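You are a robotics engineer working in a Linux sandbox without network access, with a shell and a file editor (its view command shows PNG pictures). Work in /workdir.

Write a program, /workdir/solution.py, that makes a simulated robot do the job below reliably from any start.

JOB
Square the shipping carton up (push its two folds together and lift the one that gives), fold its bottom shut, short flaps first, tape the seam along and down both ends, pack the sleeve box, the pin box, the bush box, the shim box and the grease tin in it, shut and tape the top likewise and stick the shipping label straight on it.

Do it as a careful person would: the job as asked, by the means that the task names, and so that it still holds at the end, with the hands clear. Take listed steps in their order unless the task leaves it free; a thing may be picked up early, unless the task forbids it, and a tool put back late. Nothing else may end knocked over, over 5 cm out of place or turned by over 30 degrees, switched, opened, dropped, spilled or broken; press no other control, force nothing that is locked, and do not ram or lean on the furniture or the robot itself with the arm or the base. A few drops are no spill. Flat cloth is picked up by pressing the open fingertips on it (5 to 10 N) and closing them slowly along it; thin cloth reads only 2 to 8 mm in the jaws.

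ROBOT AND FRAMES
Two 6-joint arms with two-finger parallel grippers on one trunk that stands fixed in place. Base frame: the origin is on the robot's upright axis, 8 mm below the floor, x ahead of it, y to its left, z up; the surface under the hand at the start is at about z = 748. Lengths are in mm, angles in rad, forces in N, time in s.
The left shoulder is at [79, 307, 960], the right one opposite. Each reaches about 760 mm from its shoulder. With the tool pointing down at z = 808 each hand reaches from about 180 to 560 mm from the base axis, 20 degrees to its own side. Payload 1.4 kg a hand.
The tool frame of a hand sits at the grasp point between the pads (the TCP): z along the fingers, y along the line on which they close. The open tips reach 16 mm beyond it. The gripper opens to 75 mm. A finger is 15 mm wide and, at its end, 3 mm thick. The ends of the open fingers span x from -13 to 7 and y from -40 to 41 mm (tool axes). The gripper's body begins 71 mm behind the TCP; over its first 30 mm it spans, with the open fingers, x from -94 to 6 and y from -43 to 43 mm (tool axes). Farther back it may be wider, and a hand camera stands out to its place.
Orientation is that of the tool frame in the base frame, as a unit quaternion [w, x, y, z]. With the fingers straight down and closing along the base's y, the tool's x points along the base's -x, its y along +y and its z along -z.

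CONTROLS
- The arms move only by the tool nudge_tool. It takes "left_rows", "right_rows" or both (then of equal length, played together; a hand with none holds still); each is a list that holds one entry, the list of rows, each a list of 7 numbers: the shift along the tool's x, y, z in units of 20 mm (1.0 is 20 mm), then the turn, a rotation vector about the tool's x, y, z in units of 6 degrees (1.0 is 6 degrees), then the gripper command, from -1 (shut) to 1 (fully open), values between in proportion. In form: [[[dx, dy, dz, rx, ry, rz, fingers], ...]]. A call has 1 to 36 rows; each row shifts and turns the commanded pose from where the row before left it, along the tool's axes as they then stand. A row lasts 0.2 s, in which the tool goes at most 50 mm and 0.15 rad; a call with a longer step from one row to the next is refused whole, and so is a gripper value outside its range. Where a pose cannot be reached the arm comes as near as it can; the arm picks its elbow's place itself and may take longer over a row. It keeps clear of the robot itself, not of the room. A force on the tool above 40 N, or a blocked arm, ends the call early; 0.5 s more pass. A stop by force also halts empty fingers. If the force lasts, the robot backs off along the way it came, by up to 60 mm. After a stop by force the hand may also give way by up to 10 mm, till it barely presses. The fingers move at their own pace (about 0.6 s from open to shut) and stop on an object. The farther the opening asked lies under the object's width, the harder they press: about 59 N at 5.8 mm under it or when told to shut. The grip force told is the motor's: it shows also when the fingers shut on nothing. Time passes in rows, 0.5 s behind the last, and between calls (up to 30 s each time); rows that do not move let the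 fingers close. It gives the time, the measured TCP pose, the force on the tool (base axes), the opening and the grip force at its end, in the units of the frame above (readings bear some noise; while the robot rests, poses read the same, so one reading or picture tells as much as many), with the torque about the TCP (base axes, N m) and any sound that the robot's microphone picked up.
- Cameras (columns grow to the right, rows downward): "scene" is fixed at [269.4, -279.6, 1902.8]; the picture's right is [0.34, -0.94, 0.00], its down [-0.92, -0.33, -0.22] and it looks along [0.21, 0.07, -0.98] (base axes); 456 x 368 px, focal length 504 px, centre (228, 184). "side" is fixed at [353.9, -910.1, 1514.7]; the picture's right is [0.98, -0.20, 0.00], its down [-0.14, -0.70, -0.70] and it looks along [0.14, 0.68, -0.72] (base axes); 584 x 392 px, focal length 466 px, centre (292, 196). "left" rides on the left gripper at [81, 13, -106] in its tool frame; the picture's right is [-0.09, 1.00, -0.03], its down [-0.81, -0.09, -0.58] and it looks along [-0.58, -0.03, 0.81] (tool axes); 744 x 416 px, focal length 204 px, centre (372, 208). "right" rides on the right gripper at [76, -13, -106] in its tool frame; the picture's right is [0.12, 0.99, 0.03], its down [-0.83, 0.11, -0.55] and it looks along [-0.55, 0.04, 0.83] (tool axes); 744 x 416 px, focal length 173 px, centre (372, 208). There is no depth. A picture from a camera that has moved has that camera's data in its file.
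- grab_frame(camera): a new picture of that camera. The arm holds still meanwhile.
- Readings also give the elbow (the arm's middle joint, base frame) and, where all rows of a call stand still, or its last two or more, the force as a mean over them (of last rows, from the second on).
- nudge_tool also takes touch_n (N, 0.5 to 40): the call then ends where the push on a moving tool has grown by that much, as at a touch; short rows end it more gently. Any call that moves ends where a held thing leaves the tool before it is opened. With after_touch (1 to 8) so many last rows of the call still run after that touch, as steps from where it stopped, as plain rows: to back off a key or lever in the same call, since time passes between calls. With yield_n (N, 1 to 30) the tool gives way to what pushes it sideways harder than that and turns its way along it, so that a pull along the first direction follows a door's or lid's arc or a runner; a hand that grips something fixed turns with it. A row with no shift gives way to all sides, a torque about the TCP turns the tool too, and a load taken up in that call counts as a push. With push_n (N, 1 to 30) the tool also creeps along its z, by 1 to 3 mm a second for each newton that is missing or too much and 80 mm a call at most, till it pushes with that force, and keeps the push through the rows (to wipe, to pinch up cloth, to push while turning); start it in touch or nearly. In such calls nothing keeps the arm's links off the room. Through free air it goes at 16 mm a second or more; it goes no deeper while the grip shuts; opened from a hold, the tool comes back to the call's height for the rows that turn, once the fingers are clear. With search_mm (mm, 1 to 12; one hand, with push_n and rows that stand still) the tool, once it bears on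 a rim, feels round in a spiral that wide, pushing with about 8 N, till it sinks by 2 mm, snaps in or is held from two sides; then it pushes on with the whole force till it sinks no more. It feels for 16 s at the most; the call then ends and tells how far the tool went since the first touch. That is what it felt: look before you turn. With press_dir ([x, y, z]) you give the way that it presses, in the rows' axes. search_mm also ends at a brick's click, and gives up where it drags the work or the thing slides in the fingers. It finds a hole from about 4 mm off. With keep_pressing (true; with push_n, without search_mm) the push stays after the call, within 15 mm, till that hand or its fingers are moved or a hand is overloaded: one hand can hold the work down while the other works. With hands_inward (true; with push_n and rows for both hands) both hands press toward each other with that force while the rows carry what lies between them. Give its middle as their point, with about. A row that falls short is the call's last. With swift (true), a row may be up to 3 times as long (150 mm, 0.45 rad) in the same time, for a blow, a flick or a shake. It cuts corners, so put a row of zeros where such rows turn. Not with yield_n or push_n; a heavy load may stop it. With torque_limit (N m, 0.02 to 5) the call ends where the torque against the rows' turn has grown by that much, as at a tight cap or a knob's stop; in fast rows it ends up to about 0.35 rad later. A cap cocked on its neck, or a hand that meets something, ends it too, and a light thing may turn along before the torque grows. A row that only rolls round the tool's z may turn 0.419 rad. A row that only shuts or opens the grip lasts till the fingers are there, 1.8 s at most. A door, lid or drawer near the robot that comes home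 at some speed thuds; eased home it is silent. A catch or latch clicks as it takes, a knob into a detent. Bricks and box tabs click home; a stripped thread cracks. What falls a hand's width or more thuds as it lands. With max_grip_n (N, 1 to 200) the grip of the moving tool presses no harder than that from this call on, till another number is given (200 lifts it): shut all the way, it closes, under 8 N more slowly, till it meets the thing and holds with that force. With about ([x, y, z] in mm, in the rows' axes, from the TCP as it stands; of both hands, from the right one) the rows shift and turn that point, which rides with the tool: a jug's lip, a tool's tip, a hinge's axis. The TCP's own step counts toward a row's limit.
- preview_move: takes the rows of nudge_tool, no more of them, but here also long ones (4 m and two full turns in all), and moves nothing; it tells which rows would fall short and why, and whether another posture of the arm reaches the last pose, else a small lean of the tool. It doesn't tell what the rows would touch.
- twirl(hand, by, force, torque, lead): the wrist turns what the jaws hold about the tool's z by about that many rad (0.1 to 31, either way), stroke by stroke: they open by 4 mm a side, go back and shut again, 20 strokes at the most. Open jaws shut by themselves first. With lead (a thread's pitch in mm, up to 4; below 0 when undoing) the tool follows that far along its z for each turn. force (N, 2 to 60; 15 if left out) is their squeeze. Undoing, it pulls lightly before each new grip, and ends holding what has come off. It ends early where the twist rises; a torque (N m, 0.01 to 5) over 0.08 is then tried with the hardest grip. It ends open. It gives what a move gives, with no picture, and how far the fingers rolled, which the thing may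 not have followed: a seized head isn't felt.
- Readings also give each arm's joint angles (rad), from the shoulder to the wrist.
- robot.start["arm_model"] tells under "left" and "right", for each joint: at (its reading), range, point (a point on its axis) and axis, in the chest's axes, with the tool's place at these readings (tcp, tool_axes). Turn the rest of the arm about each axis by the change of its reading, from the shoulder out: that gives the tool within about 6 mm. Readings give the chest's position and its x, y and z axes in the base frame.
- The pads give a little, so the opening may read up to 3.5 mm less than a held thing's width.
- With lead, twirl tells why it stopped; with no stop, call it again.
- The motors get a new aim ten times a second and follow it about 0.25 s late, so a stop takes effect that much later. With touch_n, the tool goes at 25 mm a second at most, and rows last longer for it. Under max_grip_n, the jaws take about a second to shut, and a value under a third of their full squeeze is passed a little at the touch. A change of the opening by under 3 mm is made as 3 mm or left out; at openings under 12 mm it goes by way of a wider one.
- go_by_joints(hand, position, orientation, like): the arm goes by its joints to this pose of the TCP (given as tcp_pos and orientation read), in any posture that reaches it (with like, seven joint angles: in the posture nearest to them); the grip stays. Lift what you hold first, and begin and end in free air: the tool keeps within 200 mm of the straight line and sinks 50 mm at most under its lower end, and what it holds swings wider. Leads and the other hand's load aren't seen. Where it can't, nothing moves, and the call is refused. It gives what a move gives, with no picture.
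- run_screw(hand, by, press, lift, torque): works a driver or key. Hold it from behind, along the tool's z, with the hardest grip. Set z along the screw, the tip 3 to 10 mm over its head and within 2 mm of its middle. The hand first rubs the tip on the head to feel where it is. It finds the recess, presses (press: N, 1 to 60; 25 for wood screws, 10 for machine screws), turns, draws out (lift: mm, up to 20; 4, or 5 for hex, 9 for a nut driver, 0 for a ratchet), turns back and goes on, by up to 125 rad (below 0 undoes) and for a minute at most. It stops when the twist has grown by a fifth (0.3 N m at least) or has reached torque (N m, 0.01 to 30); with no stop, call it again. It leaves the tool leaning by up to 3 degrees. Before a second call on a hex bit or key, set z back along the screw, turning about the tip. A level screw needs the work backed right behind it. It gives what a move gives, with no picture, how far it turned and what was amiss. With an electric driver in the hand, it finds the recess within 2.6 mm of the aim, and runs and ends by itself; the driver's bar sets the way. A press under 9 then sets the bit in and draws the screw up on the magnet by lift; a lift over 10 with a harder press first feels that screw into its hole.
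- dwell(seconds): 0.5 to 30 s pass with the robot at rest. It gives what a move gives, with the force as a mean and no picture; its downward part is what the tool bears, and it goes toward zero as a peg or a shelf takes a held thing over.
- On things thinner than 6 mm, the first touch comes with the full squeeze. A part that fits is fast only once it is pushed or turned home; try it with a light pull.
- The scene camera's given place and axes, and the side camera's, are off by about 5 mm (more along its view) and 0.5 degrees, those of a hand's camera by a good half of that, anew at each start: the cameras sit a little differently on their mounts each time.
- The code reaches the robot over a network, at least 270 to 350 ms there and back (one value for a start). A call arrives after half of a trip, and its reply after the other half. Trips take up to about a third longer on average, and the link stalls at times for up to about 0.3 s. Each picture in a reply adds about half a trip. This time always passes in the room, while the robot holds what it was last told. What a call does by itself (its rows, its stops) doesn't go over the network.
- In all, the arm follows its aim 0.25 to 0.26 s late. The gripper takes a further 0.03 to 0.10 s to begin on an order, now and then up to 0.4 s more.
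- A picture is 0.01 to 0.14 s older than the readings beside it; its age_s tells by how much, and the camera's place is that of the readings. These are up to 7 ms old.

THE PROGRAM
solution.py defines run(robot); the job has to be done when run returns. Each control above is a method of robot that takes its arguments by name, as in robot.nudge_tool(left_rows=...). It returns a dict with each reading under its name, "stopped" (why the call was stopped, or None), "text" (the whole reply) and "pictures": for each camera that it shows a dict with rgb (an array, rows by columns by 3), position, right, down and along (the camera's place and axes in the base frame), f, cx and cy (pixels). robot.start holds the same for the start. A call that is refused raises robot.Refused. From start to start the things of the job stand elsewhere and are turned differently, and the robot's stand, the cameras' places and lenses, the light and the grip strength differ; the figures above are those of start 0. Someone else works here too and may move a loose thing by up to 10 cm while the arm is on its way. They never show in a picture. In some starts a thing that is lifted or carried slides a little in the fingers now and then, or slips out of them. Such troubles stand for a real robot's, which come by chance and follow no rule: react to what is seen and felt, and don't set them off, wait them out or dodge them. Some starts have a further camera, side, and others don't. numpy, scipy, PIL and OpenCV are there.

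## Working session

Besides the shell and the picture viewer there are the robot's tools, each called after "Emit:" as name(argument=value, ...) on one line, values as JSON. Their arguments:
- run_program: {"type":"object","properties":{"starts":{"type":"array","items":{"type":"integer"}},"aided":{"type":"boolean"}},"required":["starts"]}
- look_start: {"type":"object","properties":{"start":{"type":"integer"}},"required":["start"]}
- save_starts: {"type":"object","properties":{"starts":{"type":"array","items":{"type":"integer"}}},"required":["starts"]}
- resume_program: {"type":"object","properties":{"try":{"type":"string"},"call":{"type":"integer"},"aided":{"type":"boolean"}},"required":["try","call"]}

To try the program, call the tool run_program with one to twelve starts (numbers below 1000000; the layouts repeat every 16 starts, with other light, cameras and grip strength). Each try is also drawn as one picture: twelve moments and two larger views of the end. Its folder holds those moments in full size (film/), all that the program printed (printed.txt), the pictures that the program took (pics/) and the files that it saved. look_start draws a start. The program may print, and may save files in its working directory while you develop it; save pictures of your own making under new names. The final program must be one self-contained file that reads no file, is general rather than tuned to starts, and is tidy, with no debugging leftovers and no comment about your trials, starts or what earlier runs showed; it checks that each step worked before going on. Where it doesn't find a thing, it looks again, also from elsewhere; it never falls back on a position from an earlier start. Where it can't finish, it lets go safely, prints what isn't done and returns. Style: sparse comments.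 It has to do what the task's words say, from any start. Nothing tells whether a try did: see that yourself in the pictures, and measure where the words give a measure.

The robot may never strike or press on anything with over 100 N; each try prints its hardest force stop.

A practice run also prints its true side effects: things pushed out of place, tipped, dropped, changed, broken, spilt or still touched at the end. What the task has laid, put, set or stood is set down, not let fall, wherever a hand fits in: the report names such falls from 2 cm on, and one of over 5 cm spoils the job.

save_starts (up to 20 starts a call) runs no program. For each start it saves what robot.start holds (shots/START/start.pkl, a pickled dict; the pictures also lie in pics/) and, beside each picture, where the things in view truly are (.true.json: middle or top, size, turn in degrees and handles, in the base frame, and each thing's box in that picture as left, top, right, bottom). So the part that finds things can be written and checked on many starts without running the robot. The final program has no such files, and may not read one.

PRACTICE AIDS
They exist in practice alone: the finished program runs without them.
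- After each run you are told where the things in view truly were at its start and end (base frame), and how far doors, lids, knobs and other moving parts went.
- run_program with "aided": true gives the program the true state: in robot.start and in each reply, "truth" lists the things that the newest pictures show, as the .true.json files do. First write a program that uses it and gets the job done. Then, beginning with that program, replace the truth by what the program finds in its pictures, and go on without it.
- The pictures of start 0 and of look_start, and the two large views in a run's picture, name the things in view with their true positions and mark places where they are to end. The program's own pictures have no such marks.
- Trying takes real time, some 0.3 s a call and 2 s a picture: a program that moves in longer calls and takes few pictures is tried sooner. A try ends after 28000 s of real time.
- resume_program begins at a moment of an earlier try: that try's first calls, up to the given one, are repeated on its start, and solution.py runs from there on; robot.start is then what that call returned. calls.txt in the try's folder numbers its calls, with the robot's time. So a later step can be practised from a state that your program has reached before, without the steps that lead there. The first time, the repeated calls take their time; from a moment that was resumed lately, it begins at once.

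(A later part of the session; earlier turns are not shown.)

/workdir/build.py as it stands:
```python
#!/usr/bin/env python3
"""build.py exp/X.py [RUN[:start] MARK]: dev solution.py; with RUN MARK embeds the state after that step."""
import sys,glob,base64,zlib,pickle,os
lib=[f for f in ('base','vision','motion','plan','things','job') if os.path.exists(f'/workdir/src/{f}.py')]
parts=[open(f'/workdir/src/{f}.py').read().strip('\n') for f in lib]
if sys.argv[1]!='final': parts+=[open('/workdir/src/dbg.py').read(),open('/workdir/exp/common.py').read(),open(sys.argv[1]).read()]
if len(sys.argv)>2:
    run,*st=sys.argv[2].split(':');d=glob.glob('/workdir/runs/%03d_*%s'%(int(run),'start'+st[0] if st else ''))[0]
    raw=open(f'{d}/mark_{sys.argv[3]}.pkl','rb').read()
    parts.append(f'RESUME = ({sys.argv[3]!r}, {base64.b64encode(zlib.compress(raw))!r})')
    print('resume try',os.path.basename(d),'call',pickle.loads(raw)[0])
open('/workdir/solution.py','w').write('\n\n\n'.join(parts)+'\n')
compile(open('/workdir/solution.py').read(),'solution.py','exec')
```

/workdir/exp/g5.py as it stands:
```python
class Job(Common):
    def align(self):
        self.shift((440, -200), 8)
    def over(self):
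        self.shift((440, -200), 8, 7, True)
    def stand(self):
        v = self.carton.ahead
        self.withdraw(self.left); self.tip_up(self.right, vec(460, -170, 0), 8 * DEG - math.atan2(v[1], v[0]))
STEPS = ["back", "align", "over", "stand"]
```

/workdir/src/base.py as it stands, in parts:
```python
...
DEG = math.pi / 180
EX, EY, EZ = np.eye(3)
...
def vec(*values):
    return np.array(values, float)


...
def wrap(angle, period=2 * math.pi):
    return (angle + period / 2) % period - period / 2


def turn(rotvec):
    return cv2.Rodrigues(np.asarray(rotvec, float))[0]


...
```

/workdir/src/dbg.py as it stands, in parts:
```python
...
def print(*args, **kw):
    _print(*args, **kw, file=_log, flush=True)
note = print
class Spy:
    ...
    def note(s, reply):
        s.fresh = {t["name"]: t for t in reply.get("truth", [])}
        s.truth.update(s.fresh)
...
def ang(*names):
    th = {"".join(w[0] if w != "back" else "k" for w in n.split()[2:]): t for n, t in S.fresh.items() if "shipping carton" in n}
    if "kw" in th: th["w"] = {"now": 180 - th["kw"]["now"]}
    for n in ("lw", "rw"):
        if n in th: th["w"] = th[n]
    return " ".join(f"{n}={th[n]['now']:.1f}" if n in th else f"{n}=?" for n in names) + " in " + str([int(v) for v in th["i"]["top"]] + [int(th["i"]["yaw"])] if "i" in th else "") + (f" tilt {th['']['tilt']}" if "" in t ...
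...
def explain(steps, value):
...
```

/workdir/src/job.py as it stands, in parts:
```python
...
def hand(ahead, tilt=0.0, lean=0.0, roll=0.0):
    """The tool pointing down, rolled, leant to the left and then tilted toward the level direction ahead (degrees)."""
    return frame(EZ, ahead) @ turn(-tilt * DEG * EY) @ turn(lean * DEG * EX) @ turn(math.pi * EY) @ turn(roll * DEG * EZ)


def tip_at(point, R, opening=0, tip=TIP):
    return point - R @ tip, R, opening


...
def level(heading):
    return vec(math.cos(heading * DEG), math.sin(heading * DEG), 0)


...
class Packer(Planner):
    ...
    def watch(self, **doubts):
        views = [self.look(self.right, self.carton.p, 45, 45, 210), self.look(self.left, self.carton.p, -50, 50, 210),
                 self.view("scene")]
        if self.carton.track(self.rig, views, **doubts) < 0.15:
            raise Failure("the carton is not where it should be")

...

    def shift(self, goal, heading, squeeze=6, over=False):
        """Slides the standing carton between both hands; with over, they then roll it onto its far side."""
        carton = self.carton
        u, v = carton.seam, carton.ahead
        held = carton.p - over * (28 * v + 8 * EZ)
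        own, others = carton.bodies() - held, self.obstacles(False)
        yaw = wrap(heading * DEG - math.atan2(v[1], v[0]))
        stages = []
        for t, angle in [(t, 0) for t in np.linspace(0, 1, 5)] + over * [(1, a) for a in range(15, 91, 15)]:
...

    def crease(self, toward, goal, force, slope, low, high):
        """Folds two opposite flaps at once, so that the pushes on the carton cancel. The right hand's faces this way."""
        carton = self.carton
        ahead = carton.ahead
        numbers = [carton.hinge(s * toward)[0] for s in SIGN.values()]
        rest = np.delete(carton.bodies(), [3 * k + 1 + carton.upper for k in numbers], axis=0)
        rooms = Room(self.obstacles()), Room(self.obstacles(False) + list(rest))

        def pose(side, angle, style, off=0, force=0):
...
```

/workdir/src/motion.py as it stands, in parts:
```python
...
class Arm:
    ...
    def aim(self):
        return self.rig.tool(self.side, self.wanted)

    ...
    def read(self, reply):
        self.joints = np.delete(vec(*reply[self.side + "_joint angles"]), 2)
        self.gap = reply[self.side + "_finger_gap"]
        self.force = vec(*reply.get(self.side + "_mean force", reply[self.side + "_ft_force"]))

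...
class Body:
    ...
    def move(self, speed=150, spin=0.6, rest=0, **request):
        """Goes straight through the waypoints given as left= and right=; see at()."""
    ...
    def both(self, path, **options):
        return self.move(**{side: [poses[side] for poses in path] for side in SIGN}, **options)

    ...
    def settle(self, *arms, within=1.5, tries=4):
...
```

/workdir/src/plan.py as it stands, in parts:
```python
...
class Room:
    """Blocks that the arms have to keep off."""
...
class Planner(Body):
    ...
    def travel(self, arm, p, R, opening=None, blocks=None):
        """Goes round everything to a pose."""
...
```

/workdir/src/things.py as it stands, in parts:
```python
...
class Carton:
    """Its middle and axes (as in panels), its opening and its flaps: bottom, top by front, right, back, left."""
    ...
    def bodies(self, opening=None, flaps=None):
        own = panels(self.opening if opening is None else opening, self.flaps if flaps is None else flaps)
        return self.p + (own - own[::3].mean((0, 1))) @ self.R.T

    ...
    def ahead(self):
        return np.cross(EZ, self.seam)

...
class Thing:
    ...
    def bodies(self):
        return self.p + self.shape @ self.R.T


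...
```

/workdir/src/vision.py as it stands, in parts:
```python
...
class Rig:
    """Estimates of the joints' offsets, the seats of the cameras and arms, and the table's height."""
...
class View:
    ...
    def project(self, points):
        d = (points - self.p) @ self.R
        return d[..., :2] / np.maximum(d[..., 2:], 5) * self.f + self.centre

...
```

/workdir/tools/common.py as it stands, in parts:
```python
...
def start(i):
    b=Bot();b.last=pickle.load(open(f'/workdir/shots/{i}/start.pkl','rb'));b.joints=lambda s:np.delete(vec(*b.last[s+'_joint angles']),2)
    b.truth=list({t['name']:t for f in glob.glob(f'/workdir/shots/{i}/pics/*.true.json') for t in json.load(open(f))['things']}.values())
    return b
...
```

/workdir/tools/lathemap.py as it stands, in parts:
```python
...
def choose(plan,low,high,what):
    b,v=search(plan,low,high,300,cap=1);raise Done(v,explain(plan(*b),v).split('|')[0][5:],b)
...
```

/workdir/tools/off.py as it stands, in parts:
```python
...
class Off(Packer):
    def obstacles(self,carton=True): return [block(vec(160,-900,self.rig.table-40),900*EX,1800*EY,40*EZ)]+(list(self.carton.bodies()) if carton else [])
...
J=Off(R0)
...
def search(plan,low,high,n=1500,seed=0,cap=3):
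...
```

```bash
cd /workdir && ./lg; ./tx
```

```text
move the carton [ 57.2  55.5  43.4   1.    0.1 -18.5] 1.0 77 
w=89.5 in [468, -199, 914, -58] tilt 90 [ 0.5  0.4 -0.1] [-2.5  0.6 -3. ]
w=89.5 in [457, -199, 914, -66] tilt 90 [-1.5  1.8 -1.5] [-4.4  2.3 -2.7]
w=89.5 in [448, -199, 914, -73] tilt 90 [-1.3  1.1 -0.6] [-3.7  2.9 -2.6]
w=89.5 in [438, -199, 915, -81] tilt 90 [-1.4  1.6 -1.8] [-4.8  2.3 -1.6]
look [ 45.  45.   0. 210.] 1.0 0 
look [-50.  50.   0. 210.] 1.0 0 
track [ 436.2 -200.6  873.9] [-3.8 -0.6  1.1] [89.  90.  90.  90.  90.   1.2  1.  -0.2  0.4] [1.9 1.8 0.3 0.4] 0.35
== align call 262 t 643
move the carton [ 66.   48.3  49.3   0.    0.7 -14.3] 1.0 49 
w=89.5 in [438, -200, 914, -80] tilt 90 [-3.  -1.9  2.2] [-4.3  4.3 -1.1]
w=89.5 in [438, -200, 914, -80] tilt 90 [-3.2 -2.4  2.3] [-3.9  4.  -1. ]
w=89.5 in [439, -200, 914, -80] tilt 90 [-3.6 -2.4  2.1] [-4.2  3.8 -1. ]
w=89.5 in [440, -200, 914, -81] tilt 90 [-3.7 -2.8  2.2] [-4.   3.5 -1. ]
w=89.5 in [470, -197, 932, -81] tilt 116 [-1.5 -3.5  4.6] [-3.2  3.3  1.1]
w=89.5 in  tilt 180 [ -3.1 -18.9  23.4] [-11.4  29.3  14.5]
w=89.5 in  tilt 180 [ -3.8 -21.8  27.5] [-12.6  28.6  12.2]
w=89.5 in  tilt 180 [ -2.9 -21.2  23.5] [-11.6  28.8  11.9]
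w=89.5 in  tilt 180 [ -2.7 -19.2  17.6] [-11.5  30.6  12.6]
w=89.5 in  tilt 169 [  3.1 -19.1  34.6] [-0.2 34.5 45.9]
look [ 45.  45.   0. 210.] 1.0 0 
look [-50.  50.   0. 210.] 1.0 0 
track [ 441.8 -214.4  828.3] [-60.6 -23.2  -5.6] [89.3 90.  90.  90.  90.   1.2  1.  -0.2  0.4] [1.9 1.8 0.3 0.3] 0.26
== over call 286 t 689
stand the carton up [ -2.  -20.7] 1.0 5 
w=89.4 in [513, -210, 822, -87] tilt 154 [-1.   1.  -1.4] 2.6
w=89.4 in  tilt 128 [ 0.3 -1.5  2.1] 2.4
w=89.4 in  tilt 90 [-2.1  1.3  2.9] 15.4
look [ 45.  45.   0. 210.] 1.0 0 
look [-50.  50.   0. 210.] 1.0 0 
track [ 452.8 -168.9  799.8] [-7.2  1.1  1.1] [88.9 90.  90.  89.7 90.   0.   4.2  3.6 -3.8] [2.1 2.  0.3 0.5] 0.37
w=89.4 kbf=? ftf=-0.0 in [454, -165, 756, -80] tilt 90
== stand call 299 t 728
```

```bash
cd /workdir && cat film.py mont.py; ls runs/070_start6/film; sed -n 262,290p runs/070_start6/calls.txt | cut -c1-80
```

```text
#!/usr/bin/env python3
"""film.py RUN[:start] i j k...: chosen film frames -> v/m.png"""
import sys,glob,cv2,numpy as np
r,*s=sys.argv[1].split(':');d=glob.glob('/workdir/runs/%03d_*%s'%(int(r),'start'+s[0] if s else ''))[0]
f=sorted(glob.glob(d+'/film/*.png'));print([x.split('/')[-1] for x in f])
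ims=[cv2.imread(f[int(i)]) for i in sys.argv[2:]]
while len(ims)%3 and len(ims)>3: ims.append(0*ims[0])
cv2.imwrite('/workdir/v/m.png',np.vstack([np.hstack(ims[i:i+3]) for i in range(0,len(ims),3)]))
#!/usr/bin/env python3
"""mont.py RUN pattern [cols] [scale] [x0 y0 x1 y1]: montage of saved pictures -> v/m.png"""
import sys,glob,pickle,cv2,numpy as np,os,re
run=sys.argv[1]
os.system('rm -f '+os.environ.get('OUT','/workdir/v/m.png'))
run=sorted(glob.glob('/workdir/runs/*'),key=lambda s:int(os.path.basename(s).split('_')[0]))[-1] if run=='last' else glob.glob('/workdir/runs/%03d_*%s'%(int(run.split(':')[0]),'start'+run.split(':')[1] if ':' in run else ''))[0]
fs=[f for f in sorted(glob.glob(run+'/d/*.pkl')) if re.search(sys.argv[2],os.path.basename(f))]
cols=int(sys.argv[3]) if len(sys.argv)>3 else 2
sc=float(sys.argv[4]) if len(sys.argv)>4 else 1
ims=[]
for f in fs:
    r=pickle.load(open(f,'rb'));cam,p=next(iter(r['pictures'].items()));im=p['rgb']
    if len(sys.argv)>5:
        x0,y0,x1,y1=map(int,sys.argv[5:9]);im=im[y0:y1,x0:x1]
    if cam in('left','right') and os.environ.get('FLIP','1')=='1': im=im[::-1,::-1]
    im=cv2.resize(np.ascontiguousarray(im[:,:,::-1]),None,fx=sc,fy=sc,interpolation=cv2.INTER_CUBIC if sc>1 else cv2.INTER_AREA)
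    g=float(os.environ.get('GAMMA',1))
    if g!=1: im=(255*(im/255)**g).astype(np.uint8)
    cv2.putText(im,os.path.basename(f)[:-4],(3,12),0,0.45,(0,255,255),1)
    ims.append(im)
h=max(i.shape[0] for i in ims);w=max(i.shape[1] for i in ims)
ims=[np.pad(i,((0,h-i.shape[0]),(0,w-i.shape[1]),(0,0))) for i in ims]
while len(ims)%cols: ims.append(np.zeros_like(ims[0]))
cv2.imwrite(os.environ.get('OUT','/workdir/v/m.png'),np.vstack([np.hstack(ims[i:i+cols]) for i in range(0,len(ims),cols)]))
print(run,len(fs))
00_607s.png
01_639s.png
02_639s.png
03_644s.png
04_679s.png
05_679s.png
06_690s.png
07_690s.png
08_728s.png
09_729s.png
10_729s.png
11_730s.png
262 643.7 s grab_frame
263 648.3 s nudge_tool
264 651.8 s nudge_tool
265 653.1 s nudge_tool
266 654.4 s nudge_tool
267 655.6 s nudge_tool
268 656.9 s nudge_tool
269 658.2 s nudge_tool
270 661.1 s nudge_tool
271 662.4 s nudge_tool
272 663.6 s nudge_tool
273 664.9 s nudge_tool
274 666.2 s nudge_tool
275 668.3 s nudge_tool
276 670.4 s nudge_tool
277 672.4 s nudge_tool
278 674.5 s nudge_tool
279 676.6 s nudge_tool
280 678.7 s nudge_tool
281 682.0 s nudge_tool
282 685.3 s nudge_tool
283 685.6 s grab_frame
284 689.3 s nudge_tool
285 689.7 s grab_frame
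286 690.2 s grab_frame
287 695.6 s nudge_tool
288 701.4 s nudge_tool
289 703.1 s nudge_tool
290 706.8 s nudge_tool
```

View /workdir/runs/070_start6/film.png

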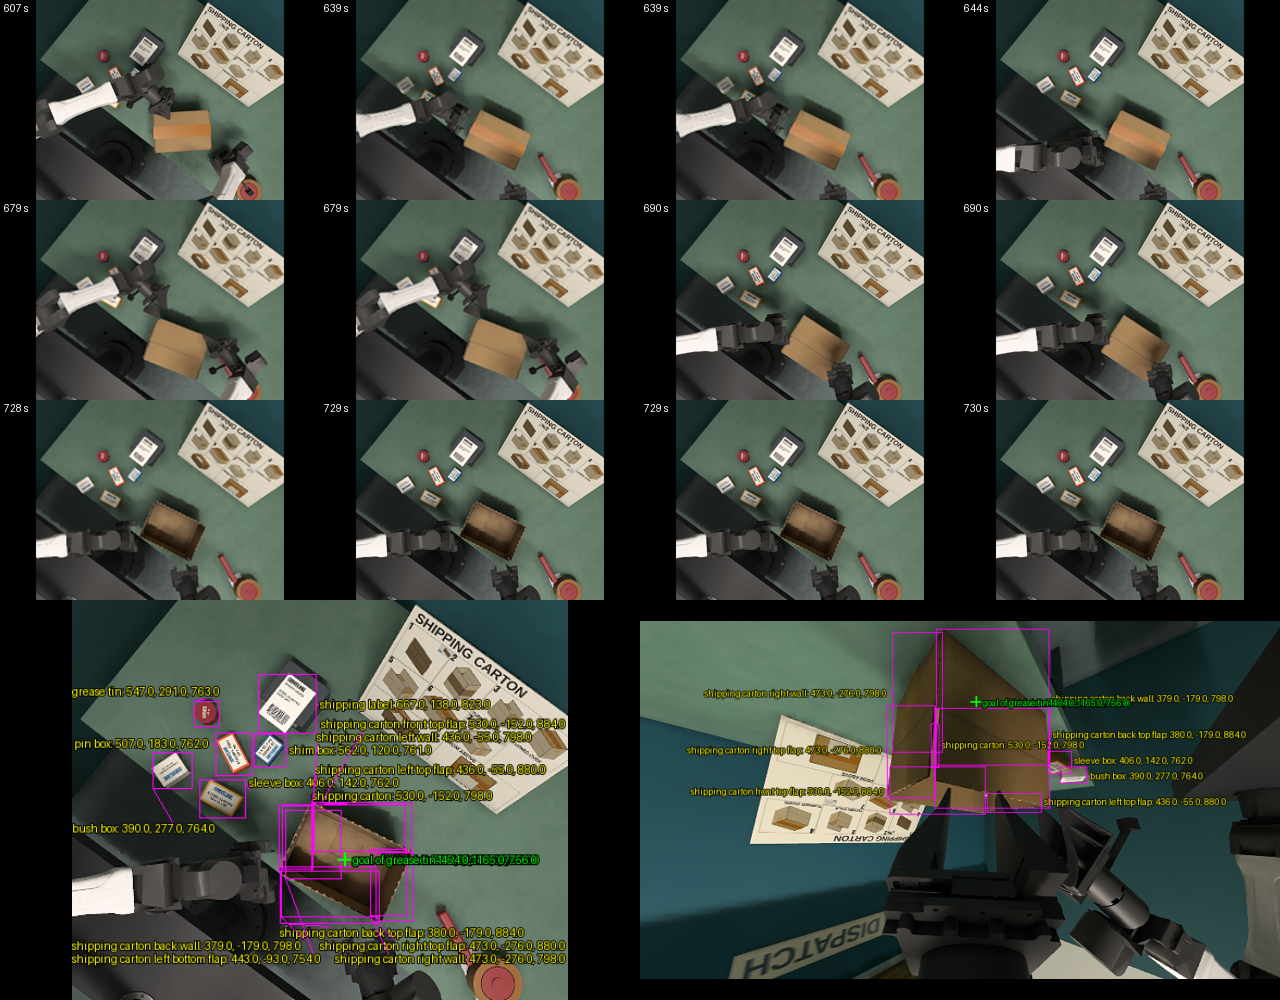

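```bash
cd /workdir && cat tools/off.py tools/lathemap.py tools/common.py tools/layouts.py dry.py
```

```text
exec(open('/workdir/tools/common.py').read());exec(open('/workdir/src/job.py').read())
exec('def explain'+open('/workdir/src/dbg.py').read().split('def explain')[1])
class Off(Packer):
    def obstacles(self,carton=True): return [block(vec(160,-900,self.rig.table-40),900*EX,1800*EY,40*EZ)]+(list(self.carton.bodies()) if carton else [])
class R0: start=pickle.load(open('/workdir/shots/6/start.pkl','rb'))
J=Off(R0)
for side,arm in J.arms.items():
    s=SIGN[side];arm.wanted=J.rig.posture(side,vec(200,-560*s,1000),turn(-1*s*EZ)@turn(2.9*EY))
def search(plan,low,high,n=1500,seed=0,cap=3):
    low,high=vec(*low),vec(*high);rng=np.random.default_rng(seed)
    def rate(st,floor):
        w=cap
        for room,poses in plan(*st):
            w=min(w,J.comfort(room,poses,floor))
            if w<=floor:break
        return w
    best=(low+high)/2;val=rate(best,-1e9)
    for k in range(n):
        st=rng.uniform(low,high) if k<n//4 else np.clip(best+(high-low)*rng.normal(0,rng.choice([.02,.06,.2]),len(low)),low,high)
        r=rate(st,val)
        if r>val:best,val=st,r
        if val>=cap:break
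    return best,val
exec(open('/workdir/tools/off.py').read())
class Done(Exception): pass
def choose(plan,low,high,what):
    b,v=search(plan,low,high,300,cap=1);raise Done(v,explain(plan(*b),v).split('|')[0][5:],b)
J.choose=choose
for h in (-5,10,25):
    print('ahead',h)
    for x in (380,430,480):
        out=[]
        for y in (-280,-220,-160,-100):
            u=level(h-90);c=J.carton=Carton(vec(x,y,740+124.5),np.column_stack([u,-EZ,np.cross(u,-EZ)]));c.opening=90*DEG;c.flaps[0]=90*DEG
            try: J.shift((x,y),h,7,True)
            except Done as e: out.append('%5.2f%-12s'%(e.args[0],e.args[1][:11]))
        print(x,*out,flush=True)
exec(open('/workdir/src/base.py').read());exec(open('/workdir/src/motion.py').read());exec(open('/workdir/src/vision.py').read());exec(open('/workdir/src/plan.py').read())
import glob,pickle,sys,json,time,os
np.set_printoptions(precision=1,suppress=True,linewidth=200)
exec('T=3.7\n'+'def frame_of'+open('/workdir/tools/fit0.py').read().split('def frame_of')[1].split('if __name__')[0])
note=print
class Bot: pass
def start(i):
    b=Bot();b.last=pickle.load(open(f'/workdir/shots/{i}/start.pkl','rb'));b.joints=lambda s:np.delete(vec(*b.last[s+'_joint angles']),2)
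    b.truth=list({t['name']:t for f in glob.glob(f'/workdir/shots/{i}/pics/*.true.json') for t in json.load(open(f))['things']}.values())
    return b
def overlay(views,bodies,out='/workdir/v/m.png',cols=2,sc=1):
    ims=[]
    for v in views:
        o=cv2.resize(np.clip(v.rgb[:,:,::-1],0,255).astype(np.uint8),None,fx=sc,fy=sc)
        m=outline(v,bodies)
        for x in v.project(between(np.vstack(bodies),m)): cv2.circle(o,tuple(np.round((x+.5)*sc-.5).astype(int)),1,(255,0,0),-1)
        ims.append(o)
    h=max(i.shape[0] for i in ims);w=max(i.shape[1] for i in ims)
    ims=[np.pad(i,((0,h-i.shape[0]),(0,w-i.shape[1]),(0,0))) for i in ims]
    while len(ims)%cols: ims.append(np.zeros_like(ims[0]))
    cv2.imwrite(out,np.vstack([np.hstack(ims[i:i+cols]) for i in range(0,len(ims),cols)]))
import re
for _f in ('things',):
    if os.path.exists(f'/workdir/src/{_f}.py'): exec(open(f'/workdir/src/{_f}.py').read())
def rundir(run):
    run=str(run)
    return sorted(glob.glob('/workdir/runs/*'),key=lambda s:int(os.path.basename(s).split('_')[0]))[-1] if run=='last' else glob.glob('/workdir/runs/%03d_*%s'%(int(run.split(':')[0]),'start'+run.split(':')[1] if ':' in run else ''))[0]
def load(run,pat='.'):
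    out=[]
    for f in sorted(glob.glob(rundir(run)+'/d/*.pkl')):
        if not re.search(pat,os.path.basename(f)): continue
        r=pickle.load(open(f,'rb'));rig=object.__new__(Rig);vars(rig).update(r['rig'])
        v=View(rig,*next(iter(r['pictures'].items())));v.truth={t['name']:t for t in r['truth']};v.rig=rig;v.file=os.path.basename(f)[:-4];out.append(v)
    return out
def tile(ims,cols,out='/workdir/v/m.png',gamma=0.7):
    ims=[(255*(np.clip(i[:,:,::-1],0,255)/255)**gamma).astype(np.uint8) for i in ims]
    h=max(i.shape[0] for i in ims);w=max(i.shape[1] for i in ims)
    ims=[np.pad(i,((0,h-i.shape[0]),(0,w-i.shape[1]),(0,0))) for i in ims]
    while len(ims)%cols: ims.append(np.zeros_like(ims[0]))
    cv2.imwrite(out,np.vstack([np.hstack(ims[i:i+cols]) for i in range(0,len(ims),cols)]))
def ortho(v,o,R,x0,x1,y0,y1,sc,grid=20):
    X,Y=np.meshgrid(np.arange(x0,x1,1/sc),np.arange(y1,y0,-1/sc))
    im=v.sample(v.project(o+X[...,None]*R[:,0]+Y[...,None]*R[:,1])).astype(np.uint8)
    for x in range(-400,400,grid):
        for y in range(-400,400,grid): cv2.circle(im,(int((x-x0)*sc),int((y1-y)*sc)),2 if x%100==0 and y%100==0 else 1,(255,255,255) if x%100==0 or y==0 else (0,0,255),-1)
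    return im
exec(open('/workdir/tools/common.py').read())
import json,glob
ims=[]
for i in range(16):
    T={t['name']:t for f in glob.glob(f'/workdir/shots/{i}/pics/*.true.json') for t in json.load(open(f))['things']}
    st=pickle.load(open(f'/workdir/shots/{i}/start.pkl','rb'));rig=Rig(st);v=View(rig,'scene',st['pictures']['scene'])
    z=T['shipping carton inside']['top'][2]-78.7
    k=3.2;Y,X=np.meshgrid(np.arange(480,-760,-k),np.arange(850,120,-k))
    im=np.ascontiguousarray(v.sample(v.project(np.dstack([X,Y,0*X+z]))).clip(0,255).astype(np.uint8)[...,::-1])
    px=lambda p:(int((480-p[1])/k),int((850-p[0])/k))
    cv2.circle(im,px((470,-220)),int(140/k),(0,255,255),1);cv2.putText(im,str(i),(3,15),0,.5,(0,255,255))
    ims.append(im)
cv2.imwrite('/workdir/v/m.png',np.vstack([np.hstack(ims[i:i+4]) for i in range(0,16,4)]))
#!/usr/bin/env python3
"""dry.py START: runs solution.py on an ideal kinematic robot, reports poses out of reach."""
import sys,os,pickle,json,glob,traceback
os.makedirs('/tmp/dry',exist_ok=True);os.chdir('/tmp/dry')
G={};exec(compile(open('/workdir/solution.py').read(),'/workdir/solution.py','exec'),G);np=G['np']
class Fake:
    class Refused(Exception): pass
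    def __init__(s,i):
        s.start=pickle.load(open(f'/workdir/shots/{i}/start.pkl','rb'))
        s.start['truth']=[] if G['RESUME'] else list({t['name']:t for f in glob.glob(f'/workdir/shots/{i}/pics/*.true.json') for t in json.load(open(f))['things']}.values())
        s.r=dict(s.start);s.seen=set();s.n=0
    def nudge_tool(s,**k):
        s.r=dict(s.r);s.n+=1
        for side,arm in G['J'].arms.items():
            s.r.update({side+'_finger_gap':arm.opening,side+'_joint angles':list(np.insert(arm.wanted,2,0))})
            for row in k.get(side+'_rows',[[]])[0]:
                assert np.linalg.norm(row[:3])*20<=50 and np.linalg.norm(row[3:6])*6*np.pi/180<=.15,row
                n=len(k[side+'_rows'][0])
        s.r['time_s']+=.9+.2*n
        return s.r
    def dwell(s,seconds): return s.r
    def grab_frame(s,camera): return {'pictures':{camera:s.start['pictures'][camera]},'truth':s.start['truth']}
f=Fake(sys.argv[1]);step=G['Arm'].step
def check(arm,*a):
    o=step(arm,*a);m=G['margin'](arm.wanted)
    J=G['J'];cl=J.judge(arm,[G['block'](G['vec'](160,-900,J.rig.table-50),900*G['EX'],1800*G['EY'],40*G['EZ'])])(arm.wanted)
    if m<0 or cl<0:
        ln=tuple(f'{x.name}:{x.line[:50]}' for x in traceback.extract_stack() if x.filename.endswith('solution.py') and x.name not in('run','play','move','go','<listcomp>'))
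        if ln not in f.seen: print('REACH',arm.side,round(m,2),'clear',round(cl),a[0].round(),np.array2string(arm.wanted,precision=2),*ln[-2:])
        f.seen.add(ln)
    return o
G['Arm'].step=check;G['fit']=lambda rig,views,shape,guess,*a,**k:(np.array(guess,float),np.zeros(len(guess)),.8)
G['run'](f);print('dry',f.n,'calls',round(f.r['time_s']),'s');t=open('log.txt').read()
print('\n'.join(l[:220] for l in t.split('Traceback')[0].split('\n') if ' | ' in l or len(sys.argv)>2));print(*[l for l in t.strip().split('\n')[-5:] if '^^' not in l] if 'Error' in t else t.strip().split('\n')[-1:],sep='\n')
```

```bash
cd /workdir && cat > tools/rollmap.py <<'EOF'
exec(open('/workdir/tools/off.py').read())
P0=float(sys.argv[1]);CONE=float(sys.argv[2])
for h in (-30,-15,0,15):
    print('ahead',h)
    for x in (390,440,490):
        out=[]
        for y in (-280,-210,-140):
            u=level(h-90);v=level(h);c=J.carton=Carton(vec(x,y,740+124.5),np.column_stack([u,-EZ,np.cross(u,-EZ)]));c.opening=90*DEG;c.flaps[0]=90*DEG
            held=c.p-8*v;own=c.bodies()-held;st=[]
            for a in (0,30,60,90):
                R=turn(-a*DEG*u);p=held+0.45*a*v;p[2]=740-(own@R.T)[...,2].min()+4*(0<a<90)
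                st.append((p,R,Room([b+35*EZ for b in J.obstacles(False)]+list(p+own@R.T))))
            def plan(pitch,phase,a,b,roll):
                for k in (3,0,1):
                    p,R,room=st[k]
                    pads=R@turn(phase*DEG*u)@hand(u,pitch)
                    prop=turn(a*DEG*u)@hand(-u,90-b)@turn(roll*DEG*EZ)
                    yield room,{'left':(*tip_at(p-116*u,pads,50),7*u),'right':(*tip_at(p+117*u,prop),-7*u)}
            b,val=search(plan,(P0,0,-90,0,-180),(100,120,90,CONE,180),500,cap=1)
            out.append('%5.2f%-10s%-24s'%(val,explain(plan(*b),val).split('|')[0][4:13],b.round().astype(int).tolist()))
        print(x,*out,flush=True)
EOF
(python3 tools/rollmap.py 78 50 > /tmp/a.txt &  python3 tools/rollmap.py 78 16 > /tmp/b.txt; wait); cat /tmp/a.txt /tmp/b.txt
```

```text
ahead -30
390 -1.588 0l ball [78, 120, 84, 27, 174]   -1.688 0l ball [78, 114, 71, 27, 124]   -4.544 0l stra [78, 102, 70, 16, -162] 
440 -5.644 0l stra [90, 120, -75, 44, -154] -4.944 0l stra [78, 120, 75, 25, 121]   -11.4444 0l str [78, 108, 89, 17, -145] 
490 -14.8787 0l str [78, 120, 78, 27, 130]   -15.0000 0l str [78, 120, 88, 28, 116]   -18.7676 1l str [78, 116, 66, 16, -154] 
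ahead -15
390 -0.111 0l ball [83, 17, 41, 19, -58]     0.13 0l J5    [81, 15, 41, 26, 126]    -0.299 1l ball [85, 18, 62, 26, 146]   
440 -1.588 0l ball [78, 120, 52, 33, 69]    -0.433 0l ball [86, 19, 62, 21, 160]    -0.600 1l ball [87, 0, 64, 15, 134]    
490 -1.588 0l ball [78, 120, -6, 50, 15]    -1.833 0l ball [89, 90, 67, 25, 133]    -1.833 0l ball [89, 90, 67, 25, 133]   
ahead 0
390  0.27 0l ball[ [78, 15, 36, 41, 80]      0.26 0l ball[ [78, 15, 40, 35, 59]      0.27 0l ball[ [78, 15, 41, 34, 44]    
440  0.26 0l ball[ [78, 15, 28, 45, 77]      0.27 0l ball[ [78, 15, 41, 34, 44]      0.27 0l ball[ [78, 15, 41, 34, 44]    
490 -0.322 1l ball [85, 18, 76, 36, 138]     0.27 0l ball[ [78, 15, 41, 34, 44]      0.22 0l ball[ [79, 14, 37, 31, 35]    
ahead 15
390  0.27 0l ball[ [78, 15, 43, 44, -100]    0.26 0l ball[ [78, 15, 41, 40, 175]     0.26 0l ball[ [78, 15, 40, 35, 59]    
440  0.22 0l ball[ [79, 14, 26, 50, -117]    0.26 0l ball[ [78, 15, 41, 40, 175]     0.26 0l ball[ [78, 15, 40, 35, 59]    
490  0.22 0l ball[ [79, 14, 45, 50, 71]      0.26 0l ball[ [78, 15, 70, 45, 150]     0.27 0l ball[ [78, 15, 30, 36, 50]    
ahead -30
390 -1.588 0l ball [78, 120, 56, 9, 140]    -1.688 0l ball [78, 114, 74, 7, 146]    -4.544 1l stra [78, 102, 72, 5, -164]  
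440 -5.644 0l stra [90, 120, -78, 16, -136] -4.944 0l stra [78, 120, 75, 8, 121]    -11.4444 0l str [78, 108, 89, 5, -145]  
490 -14.8787 0l str [78, 120, 78, 9, 130]    -15.0000 0l str [78, 120, 88, 9, 116]    -18.7676 1l str [78, 116, 66, 5, -154]  
ahead -15
390 -0.555 0l ball [83, 23, 33, 16, -70]     0.12 0l ball[ [81, 14, 24, 16, 90]     -0.355 1l ball [85, 7, 84, 12, 176]    
440 -1.633 0l ball [95, 82, 52, 16, -52]    -1.588 0l ball [78, 120, 44, 12, 109]   -0.600 0l ball [87, 0, 80, 15, 149]    
490 -1.588 0l ball [78, 120, 34, 14, -96]   -1.844 0l ball [89, 91, 9, 16, 31]      -1.844 0l ball [89, 90, 79, 5, 138]    
ahead 0
390 -2.400 2r stra [98, 73, 43, 16, -84]    -0.900 2r stra [86, 19, 38, 16, -70]     0.04 1l ball[ [83, 15, 11, 16, -89]   
440 -3.099 2r stra [95, 69, 44, 16, -73]    -1.644 0l ball [96, 76, 48, 16, -56]    -1.622 0l ball [95, 92, 48, 16, 106]   
490 -4.577 0r stra [96, 48, 49, 16, -34]    -1.744 2r stra [95, 86, 47, 16, -70]     0.20 0l ball[ [80, 15, 57, 16, 136]   
ahead 15
390 -4.699 0r stra [97, 73, 47, 16, -48]    -3.000 2r stra [95, 58, 44, 16, -77]    -1.577 2r stra [79, 3, 40, 16, -85]    
440 -8.255 0r stra [97, 49, 50, 16, -34]    -4.366 0r stra [98, 53, 46, 16, -43]    -2.522 2r stra [96, 68, 44, 16, -73]   
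490 -11.9999 0r str [84, 50, 61, 16, -14]    -8.344 0r stra [97, 54, 47, 16, -38]    -5.155 0r stra [97, 51, 48, 16, -38]   
```

```bash
cd /workdir && python3 - <<'EOF'
s=open('src/job.py').read()
a=s.index('    def shift(self');b=s.index('    def crease(self')
new='''    def shift(self, goal, heading, squeeze=6):
        """Slides the standing carton."""
        carton = self.carton
        yaw = wrap(heading * DEG - math.atan2(carton.ahead[1], carton.ahead[0]))
        way = vec(*goal, carton.p[2]) - carton.p
        self.clasp([(carton.p + t * way, turn(t * yaw * EZ), 0) for t in np.linspace(0, 1, 5)], squeeze,
                   (50, 0, -30), (80, 0, 20))

    def lay_over(self):
        """Rolls the standing carton onto its far side."""
        carton = self.carton
        held, stages = carton.p - 20 * carton.ahead, []
        for angle in range(0, 91, 15):
            R = turn(-angle * DEG * carton.seam)
            p = held + 0.6 * angle * carton.ahead
            p[2] = self.rig.table - ((carton.bodies() - held) @ R.T)[..., 2].min() + 8 * (0 < angle < 60)
            stages.append((p, R, 0.9 * (0 < angle < 90)))
        self.clasp(stages, 7, (78, 0, 0), (88, 90, 0))

    def clasp(self, stages, squeeze, low, high):
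        """Moves the carton between the left pads and the right fingertips through (held point, turn, lift) stages."""
        carton = self.carton
        u, v, held = carton.seam, carton.ahead, stages[0][0]
        others = self.obstacles(False)
        rooms = [Room(others + list(p + (carton.bodies() - held) @ R.T)) for p, R, _ in stages]
        yaws = [math.atan2(R @ u @ v, R @ u @ u) for _, R, _ in stages]

        def hands(k, style, off=0, force=squeeze):
            p, R, lift = stages[k]
            pitch, spin, up, tilt, lean, roll, follow = style
            pads = R @ turn(spin * DEG * u) @ hand(u, pitch)
            prop = turn((yaws[-1] / 2 + follow * (yaws[k] - yaws[-1] / 2)) * EZ) @ hand(v, tilt, lean, -roll)
            return {"left": (*tip_at(p + up * EZ - (116 + off) * R @ u, pads, 50), lift * EZ + force * R @ u),
                    "right": (*tip_at(p + up * EZ + (117 + off) * R @ u, prop), lift * EZ - force * R @ u)}

        def plan(*style):
            for k in range(len(stages) - 1, -1, -2):
                yield rooms[k], hands(k, style)
            for k in (0, -1):
                yield rooms[k], hands(k, style, 25, 0)

        style = self.choose(plan, (*low, 0, 25, 0, 0), (*high, 70, 70, 110, 1), "move the carton")
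        for side, arm in self.arms.items():
            self.travel(arm, *hands(0, style, 25)[side][:3])
        self.move(**hands(0, style, 8, 0), speed=50)
        self.settle(*self.arms.values())
        self.both([hands(0, style, 0, force) for force in range(squeeze + 1)], speed=20)
        for k in range(1, len(stages)):
            self.both([hands(k, style)], speed=50, spin=0.3, rest=1)
            note(ang("w"), self.left.p - self.left.aim[0], self.right.p - self.right.aim[0])
        self.both([hands(-1, style, 0, force) for force in range(squeeze, -1, -1)] + [hands(-1, style, 25, 0)], speed=40)
        self.left.idle = self.right.idle = True
        p, R, _ = stages[-1]
        carton.p, carton.R = p + R @ (carton.p - held), R @ carton.R
        self.watch(shift=15)

'''
open('src/job.py','w').write(s[:a]+new+s[b:])
EOF
sed -i 's/self.shift((440, -200), 8, 7, True)/self.lay_over()/; s/STEPS = .*/STEPS = ["align", "over"]/' exp/g5.py; ./build.py exp/g5.py 70 align; ./dry.py 6 v | head -3
```

```text
resume try 070_start6 call 262
dry 13 calls 36 s
move the carton [78.4 13.3  0.  37.9 47.1  0.7  0.1] 1.0 45 
w=? in  [0. 0. 0.] [0. 0. 0.]
```

Emit:
resume_program(try="070_start6", call=262, aided=true)

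```text
start 6: the program ran to its end; ended at 687 s after 20 calls; force stops 0; side effects: none; picture: runs/071_start6/film.png
truly, at the start (base frame, mm): shipping carton middle [510.0, -92.0, 750.0], turned -80.0 degrees; sleeve box middle [406.0, 142.0, 762.0], turned -83.0 degrees; shipping carton inside top [469.0, -99.0, 826.0], turned -80.0 degrees; pin box middle [507.0, 183.0, 762.0], turned 64.0 degrees; bush box middle [390.0, 277.0, 764.0], turned 160.0 degrees; shim box middle [563.0, 117.0, 761.0], turned 174.0 degrees; grease tin middle [547.0, 291.0, 763.0], turned 33.0 degrees; shipping label middle [667.0, 138.0, 823.0], turned -92.0 degrees; shipping carton left bottom flap middle [423.0, -72.0, 756.0], turned to 0.0 degrees (shut 90.0, open 0.0); shipping carton front bottom flap middle [426.0, -107.0, 750.0], turned to 0.0 degrees (shut 90.0, open 0.0); shipping carton left wall middle [504.0, -57.0, 756.0], turned to 2.0 degrees (shut 90.0, open 0.0); shipping carton back bottom flap middle [453.0, -255.0, 759.0], turned to 0.0 degrees (shut 90.0, open 0.0); shipping carton right bottom flap middle [463.0, -289.0, 752.0], turned to -0.0 degrees (shut 90.0, open 0.0); shipping carton back wall middle [538.0, -239.0, 759.0], turned to 178.0 degrees (shut 90.0, open 0.0); shipping carton left top flap middle [585.0, -42.0, 756.0], turned to 0.0 degrees (shut 90.0, open 0.0); shipping carton front top flap middle [595.0, -76.0, 750.0], turned to 0.0 degrees (shut 90.0, open 0.0)
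truly, at the end (base frame, mm): shipping carton middle [471.0, -195.0, 903.0], turned -82.0 degrees; sleeve box middle [406.0, 142.0, 762.0], turned -83.0 degrees; pin box middle [507.0, 183.0, 762.0], turned 64.0 degrees; bush box middle [390.0, 277.0, 764.0], turned 160.0 degrees; shim box middle [562.0, 120.0, 761.0], turned 177.0 degrees; grease tin middle [547.0, 291.0, 763.0], turned 33.0 degrees; shipping label middle [667.0, 138.0, 823.0], turned -92.0 degrees; shipping carton front top flap middle [386.0, -206.0, 903.0], turned to 0.8 degrees (shut 90.0, open 0.0); shipping carton left top flap middle [375.0, -96.0, 826.0], turned to 1.3 degrees (shut 90.0, open 0.0); shipping carton left wall middle [457.0, -84.0, 826.0], turned to 89.5 degrees (shut 90.0, open 0.0); shipping carton right top flap middle [405.0, -317.0, 827.0], turned to 0.0 degrees (shut 90.0, open 0.0); shipping carton right wall middle [486.0, -306.0, 826.0], turned to 89.5 degrees (shut 90.0, open 0.0); shipping carton front bottom flap middle [519.0, -188.0, 865.0], turned to 90.2 degrees (shut 90.0, open 0.0); shipping carton right bottom flap middle [525.0, -262.0, 826.0], turned to 90.0 degrees (shut 90.0, open 0.0); shipping carton back top flap middle [386.0, -207.0, 751.0], turned to 1.2 degrees (shut 90.0, open 0.0); shipping carton back bottom flap middle [519.0, -189.0, 788.0], turned to 90.3 degrees (shut 90.0, open 0.0)
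truly, parts that move: shipping carton left bottom flap turns from 90 (shut) to 0 (open) degrees: 0 at the start, 0 to 91.1 on the way, 90 at the end; shipping carton front bottom flap turns from 90 (shut) to 0 (open) degrees: 0 at the start, 0 to 90.2 on the way, 90.2 at the end; shipping carton left wall turns from 90 (shut) to 0 (open) degrees: 2 at the start, 2 to 89.6 on the way, 89.5 at the end; shipping carton back bottom flap turns from 90 (shut) to 0 (open) degrees: 0 at the start, 0 to 90.3 on the way, 90.3 at the end; shipping carton right bottom flap turns from 90 (shut) to 0 (open) degrees: -0 at the start, -0 to 90.3 on the way, 90 at the end; shipping carton back wall turns from 90 (shut) to 0 (open) degrees: 178 at the start, 90.5 to 178 on the way, 90.5 at the end; shipping carton left top flap turns from 90 (shut) to 0 (open) degrees: 0 at the start, 0 to 1.3 on the way, 1.3 at the end; shipping carton front top flap turns from 90 (shut) to 0 (open) degrees: 0 at the start, 0 to 0.8 on the way, 0.8 at the end
```

```bash
cd /workdir && ./lg; ./tx
```

```text
move the carton [78.4 13.3  0.  37.9 47.1  0.7  0.1] 1.0 45 
w=89.5 in [455, -197, 936, -80] tilt 103 [-2.1 -1.8  0.9] [-3.4  4.9  0.7]
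w=89.5 in [473, -196, 944, -81] tilt 118 [-0.4 -2.8  5.8] [-4.   3.8  1.8]
w=89.5 in [487, -194, 934, -81] tilt 133 [-0.3 -2.2  5.3] [-4.7  4.1  2.2]
w=89.5 in [501, -191, 904, -81] tilt 148 [ 0.5 -1.1  2.6] [-2.4  4.7  3.4]
w=89.5 in [508, -191, 872, -82] tilt 163 [ 1.3 -0.9  2.7] [-4.5  3.9  2.3]
w=89.5 in  tilt 179 [ 2.9 -0.5 -0.6] [-4.3  4.5 -0.2]
look [ 45.  45.   0. 210.] 1.0 0 
look [-50.  50.   0. 210.] 1.0 0 
track [ 469.8 -195.7  828.3] [ 0.1 -0.5 -1.8] [89.7 90.  90.  90.  90.   1.2  1.  -0.2  0.4] [1.9 1.8 0.3 0.5] 0.38
== over call 282 t 685
```

```bash
cd /workdir; python3 - <<'EOF'
exec(open('/workdir/tools/common.py').read())
names=['sleeve box','pin box','bush box','shim box','grease tin','shipping label']
for i in range(16):
    T={t['name']:t for t in start(i).truth}
    print(i,*[[int(round(x)) for x in T[n]['size']] if n in T else '-' for n in names])
print({n:t for n,t in T.items() if 'carton' not in n}.keys())
b=start(6);rig=Rig(b.last);v=View(rig,'left',b.last['pictures']['left'])
v.p,v.R=rig.mount['left']
im=cv2.resize(np.clip(255*(v.rgb[:,:,::-1]/255)**.5,0,255).astype(np.uint8),None,fx=3,fy=3)
for x,y,z in [(7,37.5,15),(7,40.5,15),(7,37.5+12,-25),(7,37.5+27,-55),(7,37.5,-25),(7,37.5,-55),(7,43,-71)]:
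    for s in (1,-1): cv2.circle(im,tuple((v.project(vec(x,s*y,z))*3+1).astype(int)),3,(0,0,255),-1)
cv2.imwrite('v/m.png',im[500:,600:1650])
EOF
```

```text
0 [86, 52, 28] [86, 44, 28] [66, 52, 32] [60, 44, 26] [52, 52, 28] [76, 114, 0]
1 [87, 53, 28] [87, 45, 28] [67, 53, 32] [61, 45, 26] [50, 50, 32] [76, 114, 0]
2 [84, 51, 27] [84, 43, 27] [65, 51, 31] [59, 43, 25] [51, 51, 32] [76, 114, 0]
3 [80, 48, 26] [80, 41, 26] [62, 48, 30] [56, 41, 24] [53, 53, 30] [76, 114, 0]
4 [92, 56, 30] [92, 47, 30] [70, 56, 34] [64, 47, 28] [47, 47, 30] [76, 114, 0]
5 [89, 54, 29] [89, 45, 29] [68, 54, 33] [62, 45, 27] [53, 53, 30] [76, 114, 0]
6 [87, 53, 28] [87, 44, 28] [67, 53, 32] [61, 44, 26] [52, 52, 31] [76, 114, 0]
7 [82, 50, 27] [82, 42, 27] [63, 50, 31] [57, 42, 25] [52, 52, 32] [76, 114, 0]
8 [85, 52, 28] [85, 44, 28] [65, 52, 32] [59, 44, 26] [52, 52, 32] [76, 114, 0]
9 [84, 51, 27] [84, 43, 27] [65, 51, 31] [59, 43, 25] [48, 48, 30] [76, 114, 0]
10 [88, 53, 29] [88, 45, 29] [67, 53, 33] [61, 45, 26] [52, 52, 32] [76, 114, 0]
11 [85, 51, 28] [85, 43, 28] [65, 51, 31] [59, 43, 26] [48, 48, 31] [76, 114, 0]
12 [91, 55, 30] [91, 47, 30] [70, 55, 34] [64, 47, 28] [54, 54, 30] [76, 114, 0]
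13 [83, 50, 27] [83, 42, 27] [64, 50, 31] [58, 42, 25] [54, 54, 28] [76, 114, 0]
14 [92, 56, 30] [92, 47, 30] [71, 56, 34] [65, 47, 28] [51, 51, 29] [76, 114, 0]
15 [92, 56, 30] [92, 47, 30] [71, 56, 34] [65, 47, 28] [53, 53, 32] [76, 114, 0]
dict_keys(['sleeve box', 'pin box', 'bush box', 'shim box', 'grease tin', 'shipping label'])
```

View /workdir/v/m.png

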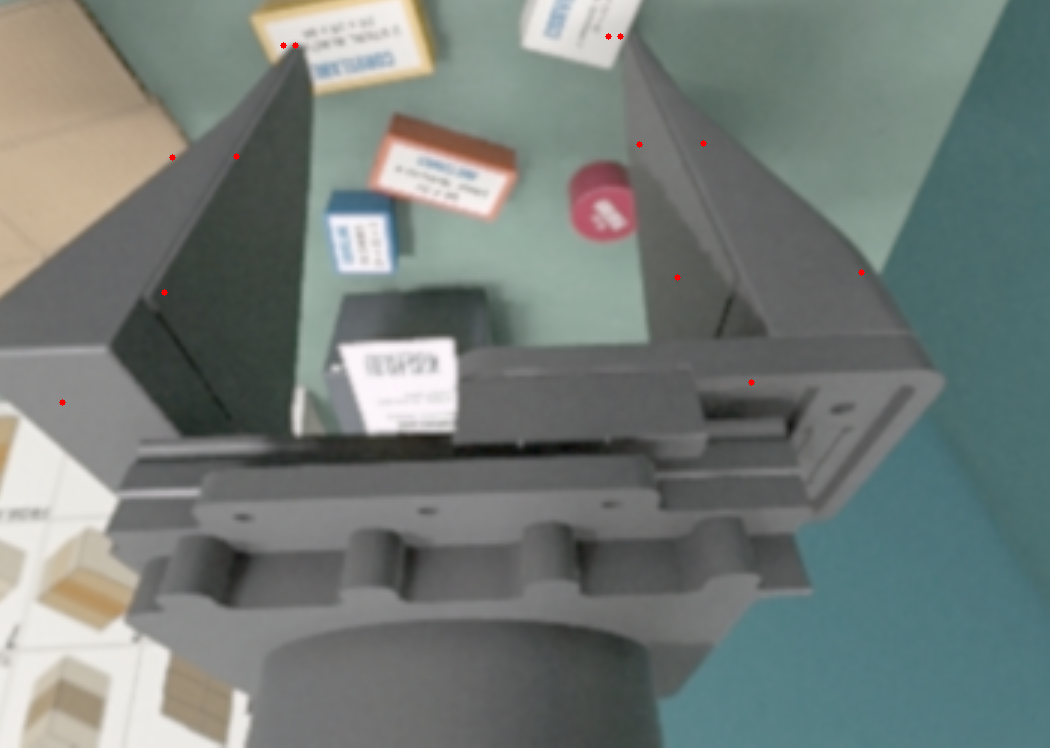

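Emit:
save_starts(starts=[16,17,18,19,20,21,22,23,24,25,26,27,28,29,30,31])

```text
shots/16: start.pkl, pics/000_scene.true.json, pics/000_right.true.json, pics/000_left.true.json, pics/000_side.true.json
shots/17: start.pkl, pics/000_scene.true.json, pics/000_right.true.json, pics/000_left.true.json, pics/000_side.true.json
shots/18: start.pkl, pics/000_scene.true.json, pics/000_right.true.json, pics/000_left.true.json, pics/000_side.true.json
shots/19: start.pkl, pics/000_scene.true.json, pics/000_right.true.json, pics/000_left.true.json, pics/000_side.true.json
shots/20: start.pkl, pics/000_scene.true.json, pics/000_right.true.json, pics/000_left.true.json, pics/000_side.true.json
shots/21: start.pkl, pics/000_scene.true.json, pics/000_right.true.json, pics/000_left.true.json, pics/000_side.true.json
shots/22: start.pkl, pics/000_scene.true.json, pics/000_right.true.json, pics/000_left.true.json, pics/000_side.true.json
shots/23: start.pkl, pics/000_scene.true.json, pics/000_right.true.json, pics/000_left.true.json, pics/000_side.true.json
shots/24: start.pkl, pics/000_scene.true.json, pics/000_right.true.json, pics/000_left.true.json, pics/000_side.true.json
shots/25: start.pkl, pics/000_scene.true.json, pics/000_right.true.json, pics/000_left.true.json, pics/000_side.true.json
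shots/26: start.pkl, pics/000_scene.true.json, pics/000_right.true.json, pics/000_left.true.json, pics/000_side.true.json
shots/27: start.pkl, pics/000_scene.true.json, pics/000_right.true.json, pics/000_left.true.json, pics/000_side.true.json
shots/28: start.pkl, pics/000_scene.true.json, pics/000_right.true.json, pics/000_left.true.json, pics/000_side.true.json
shots/29: start.pkl, pics/000_scene.true.json, pics/000_right.true.json, pics/000_left.true.json, pics/000_side.true.json
shots/30: start.pkl, pics/000_scene.true.json, pics/000_right.true.json, pics/000_left.true.json, pics/000_side.true.json
shots/31: start.pkl, pics/000_scene.true.json, pics/000_right.true.json, pics/000_left.true.json, pics/000_side.true.json
```

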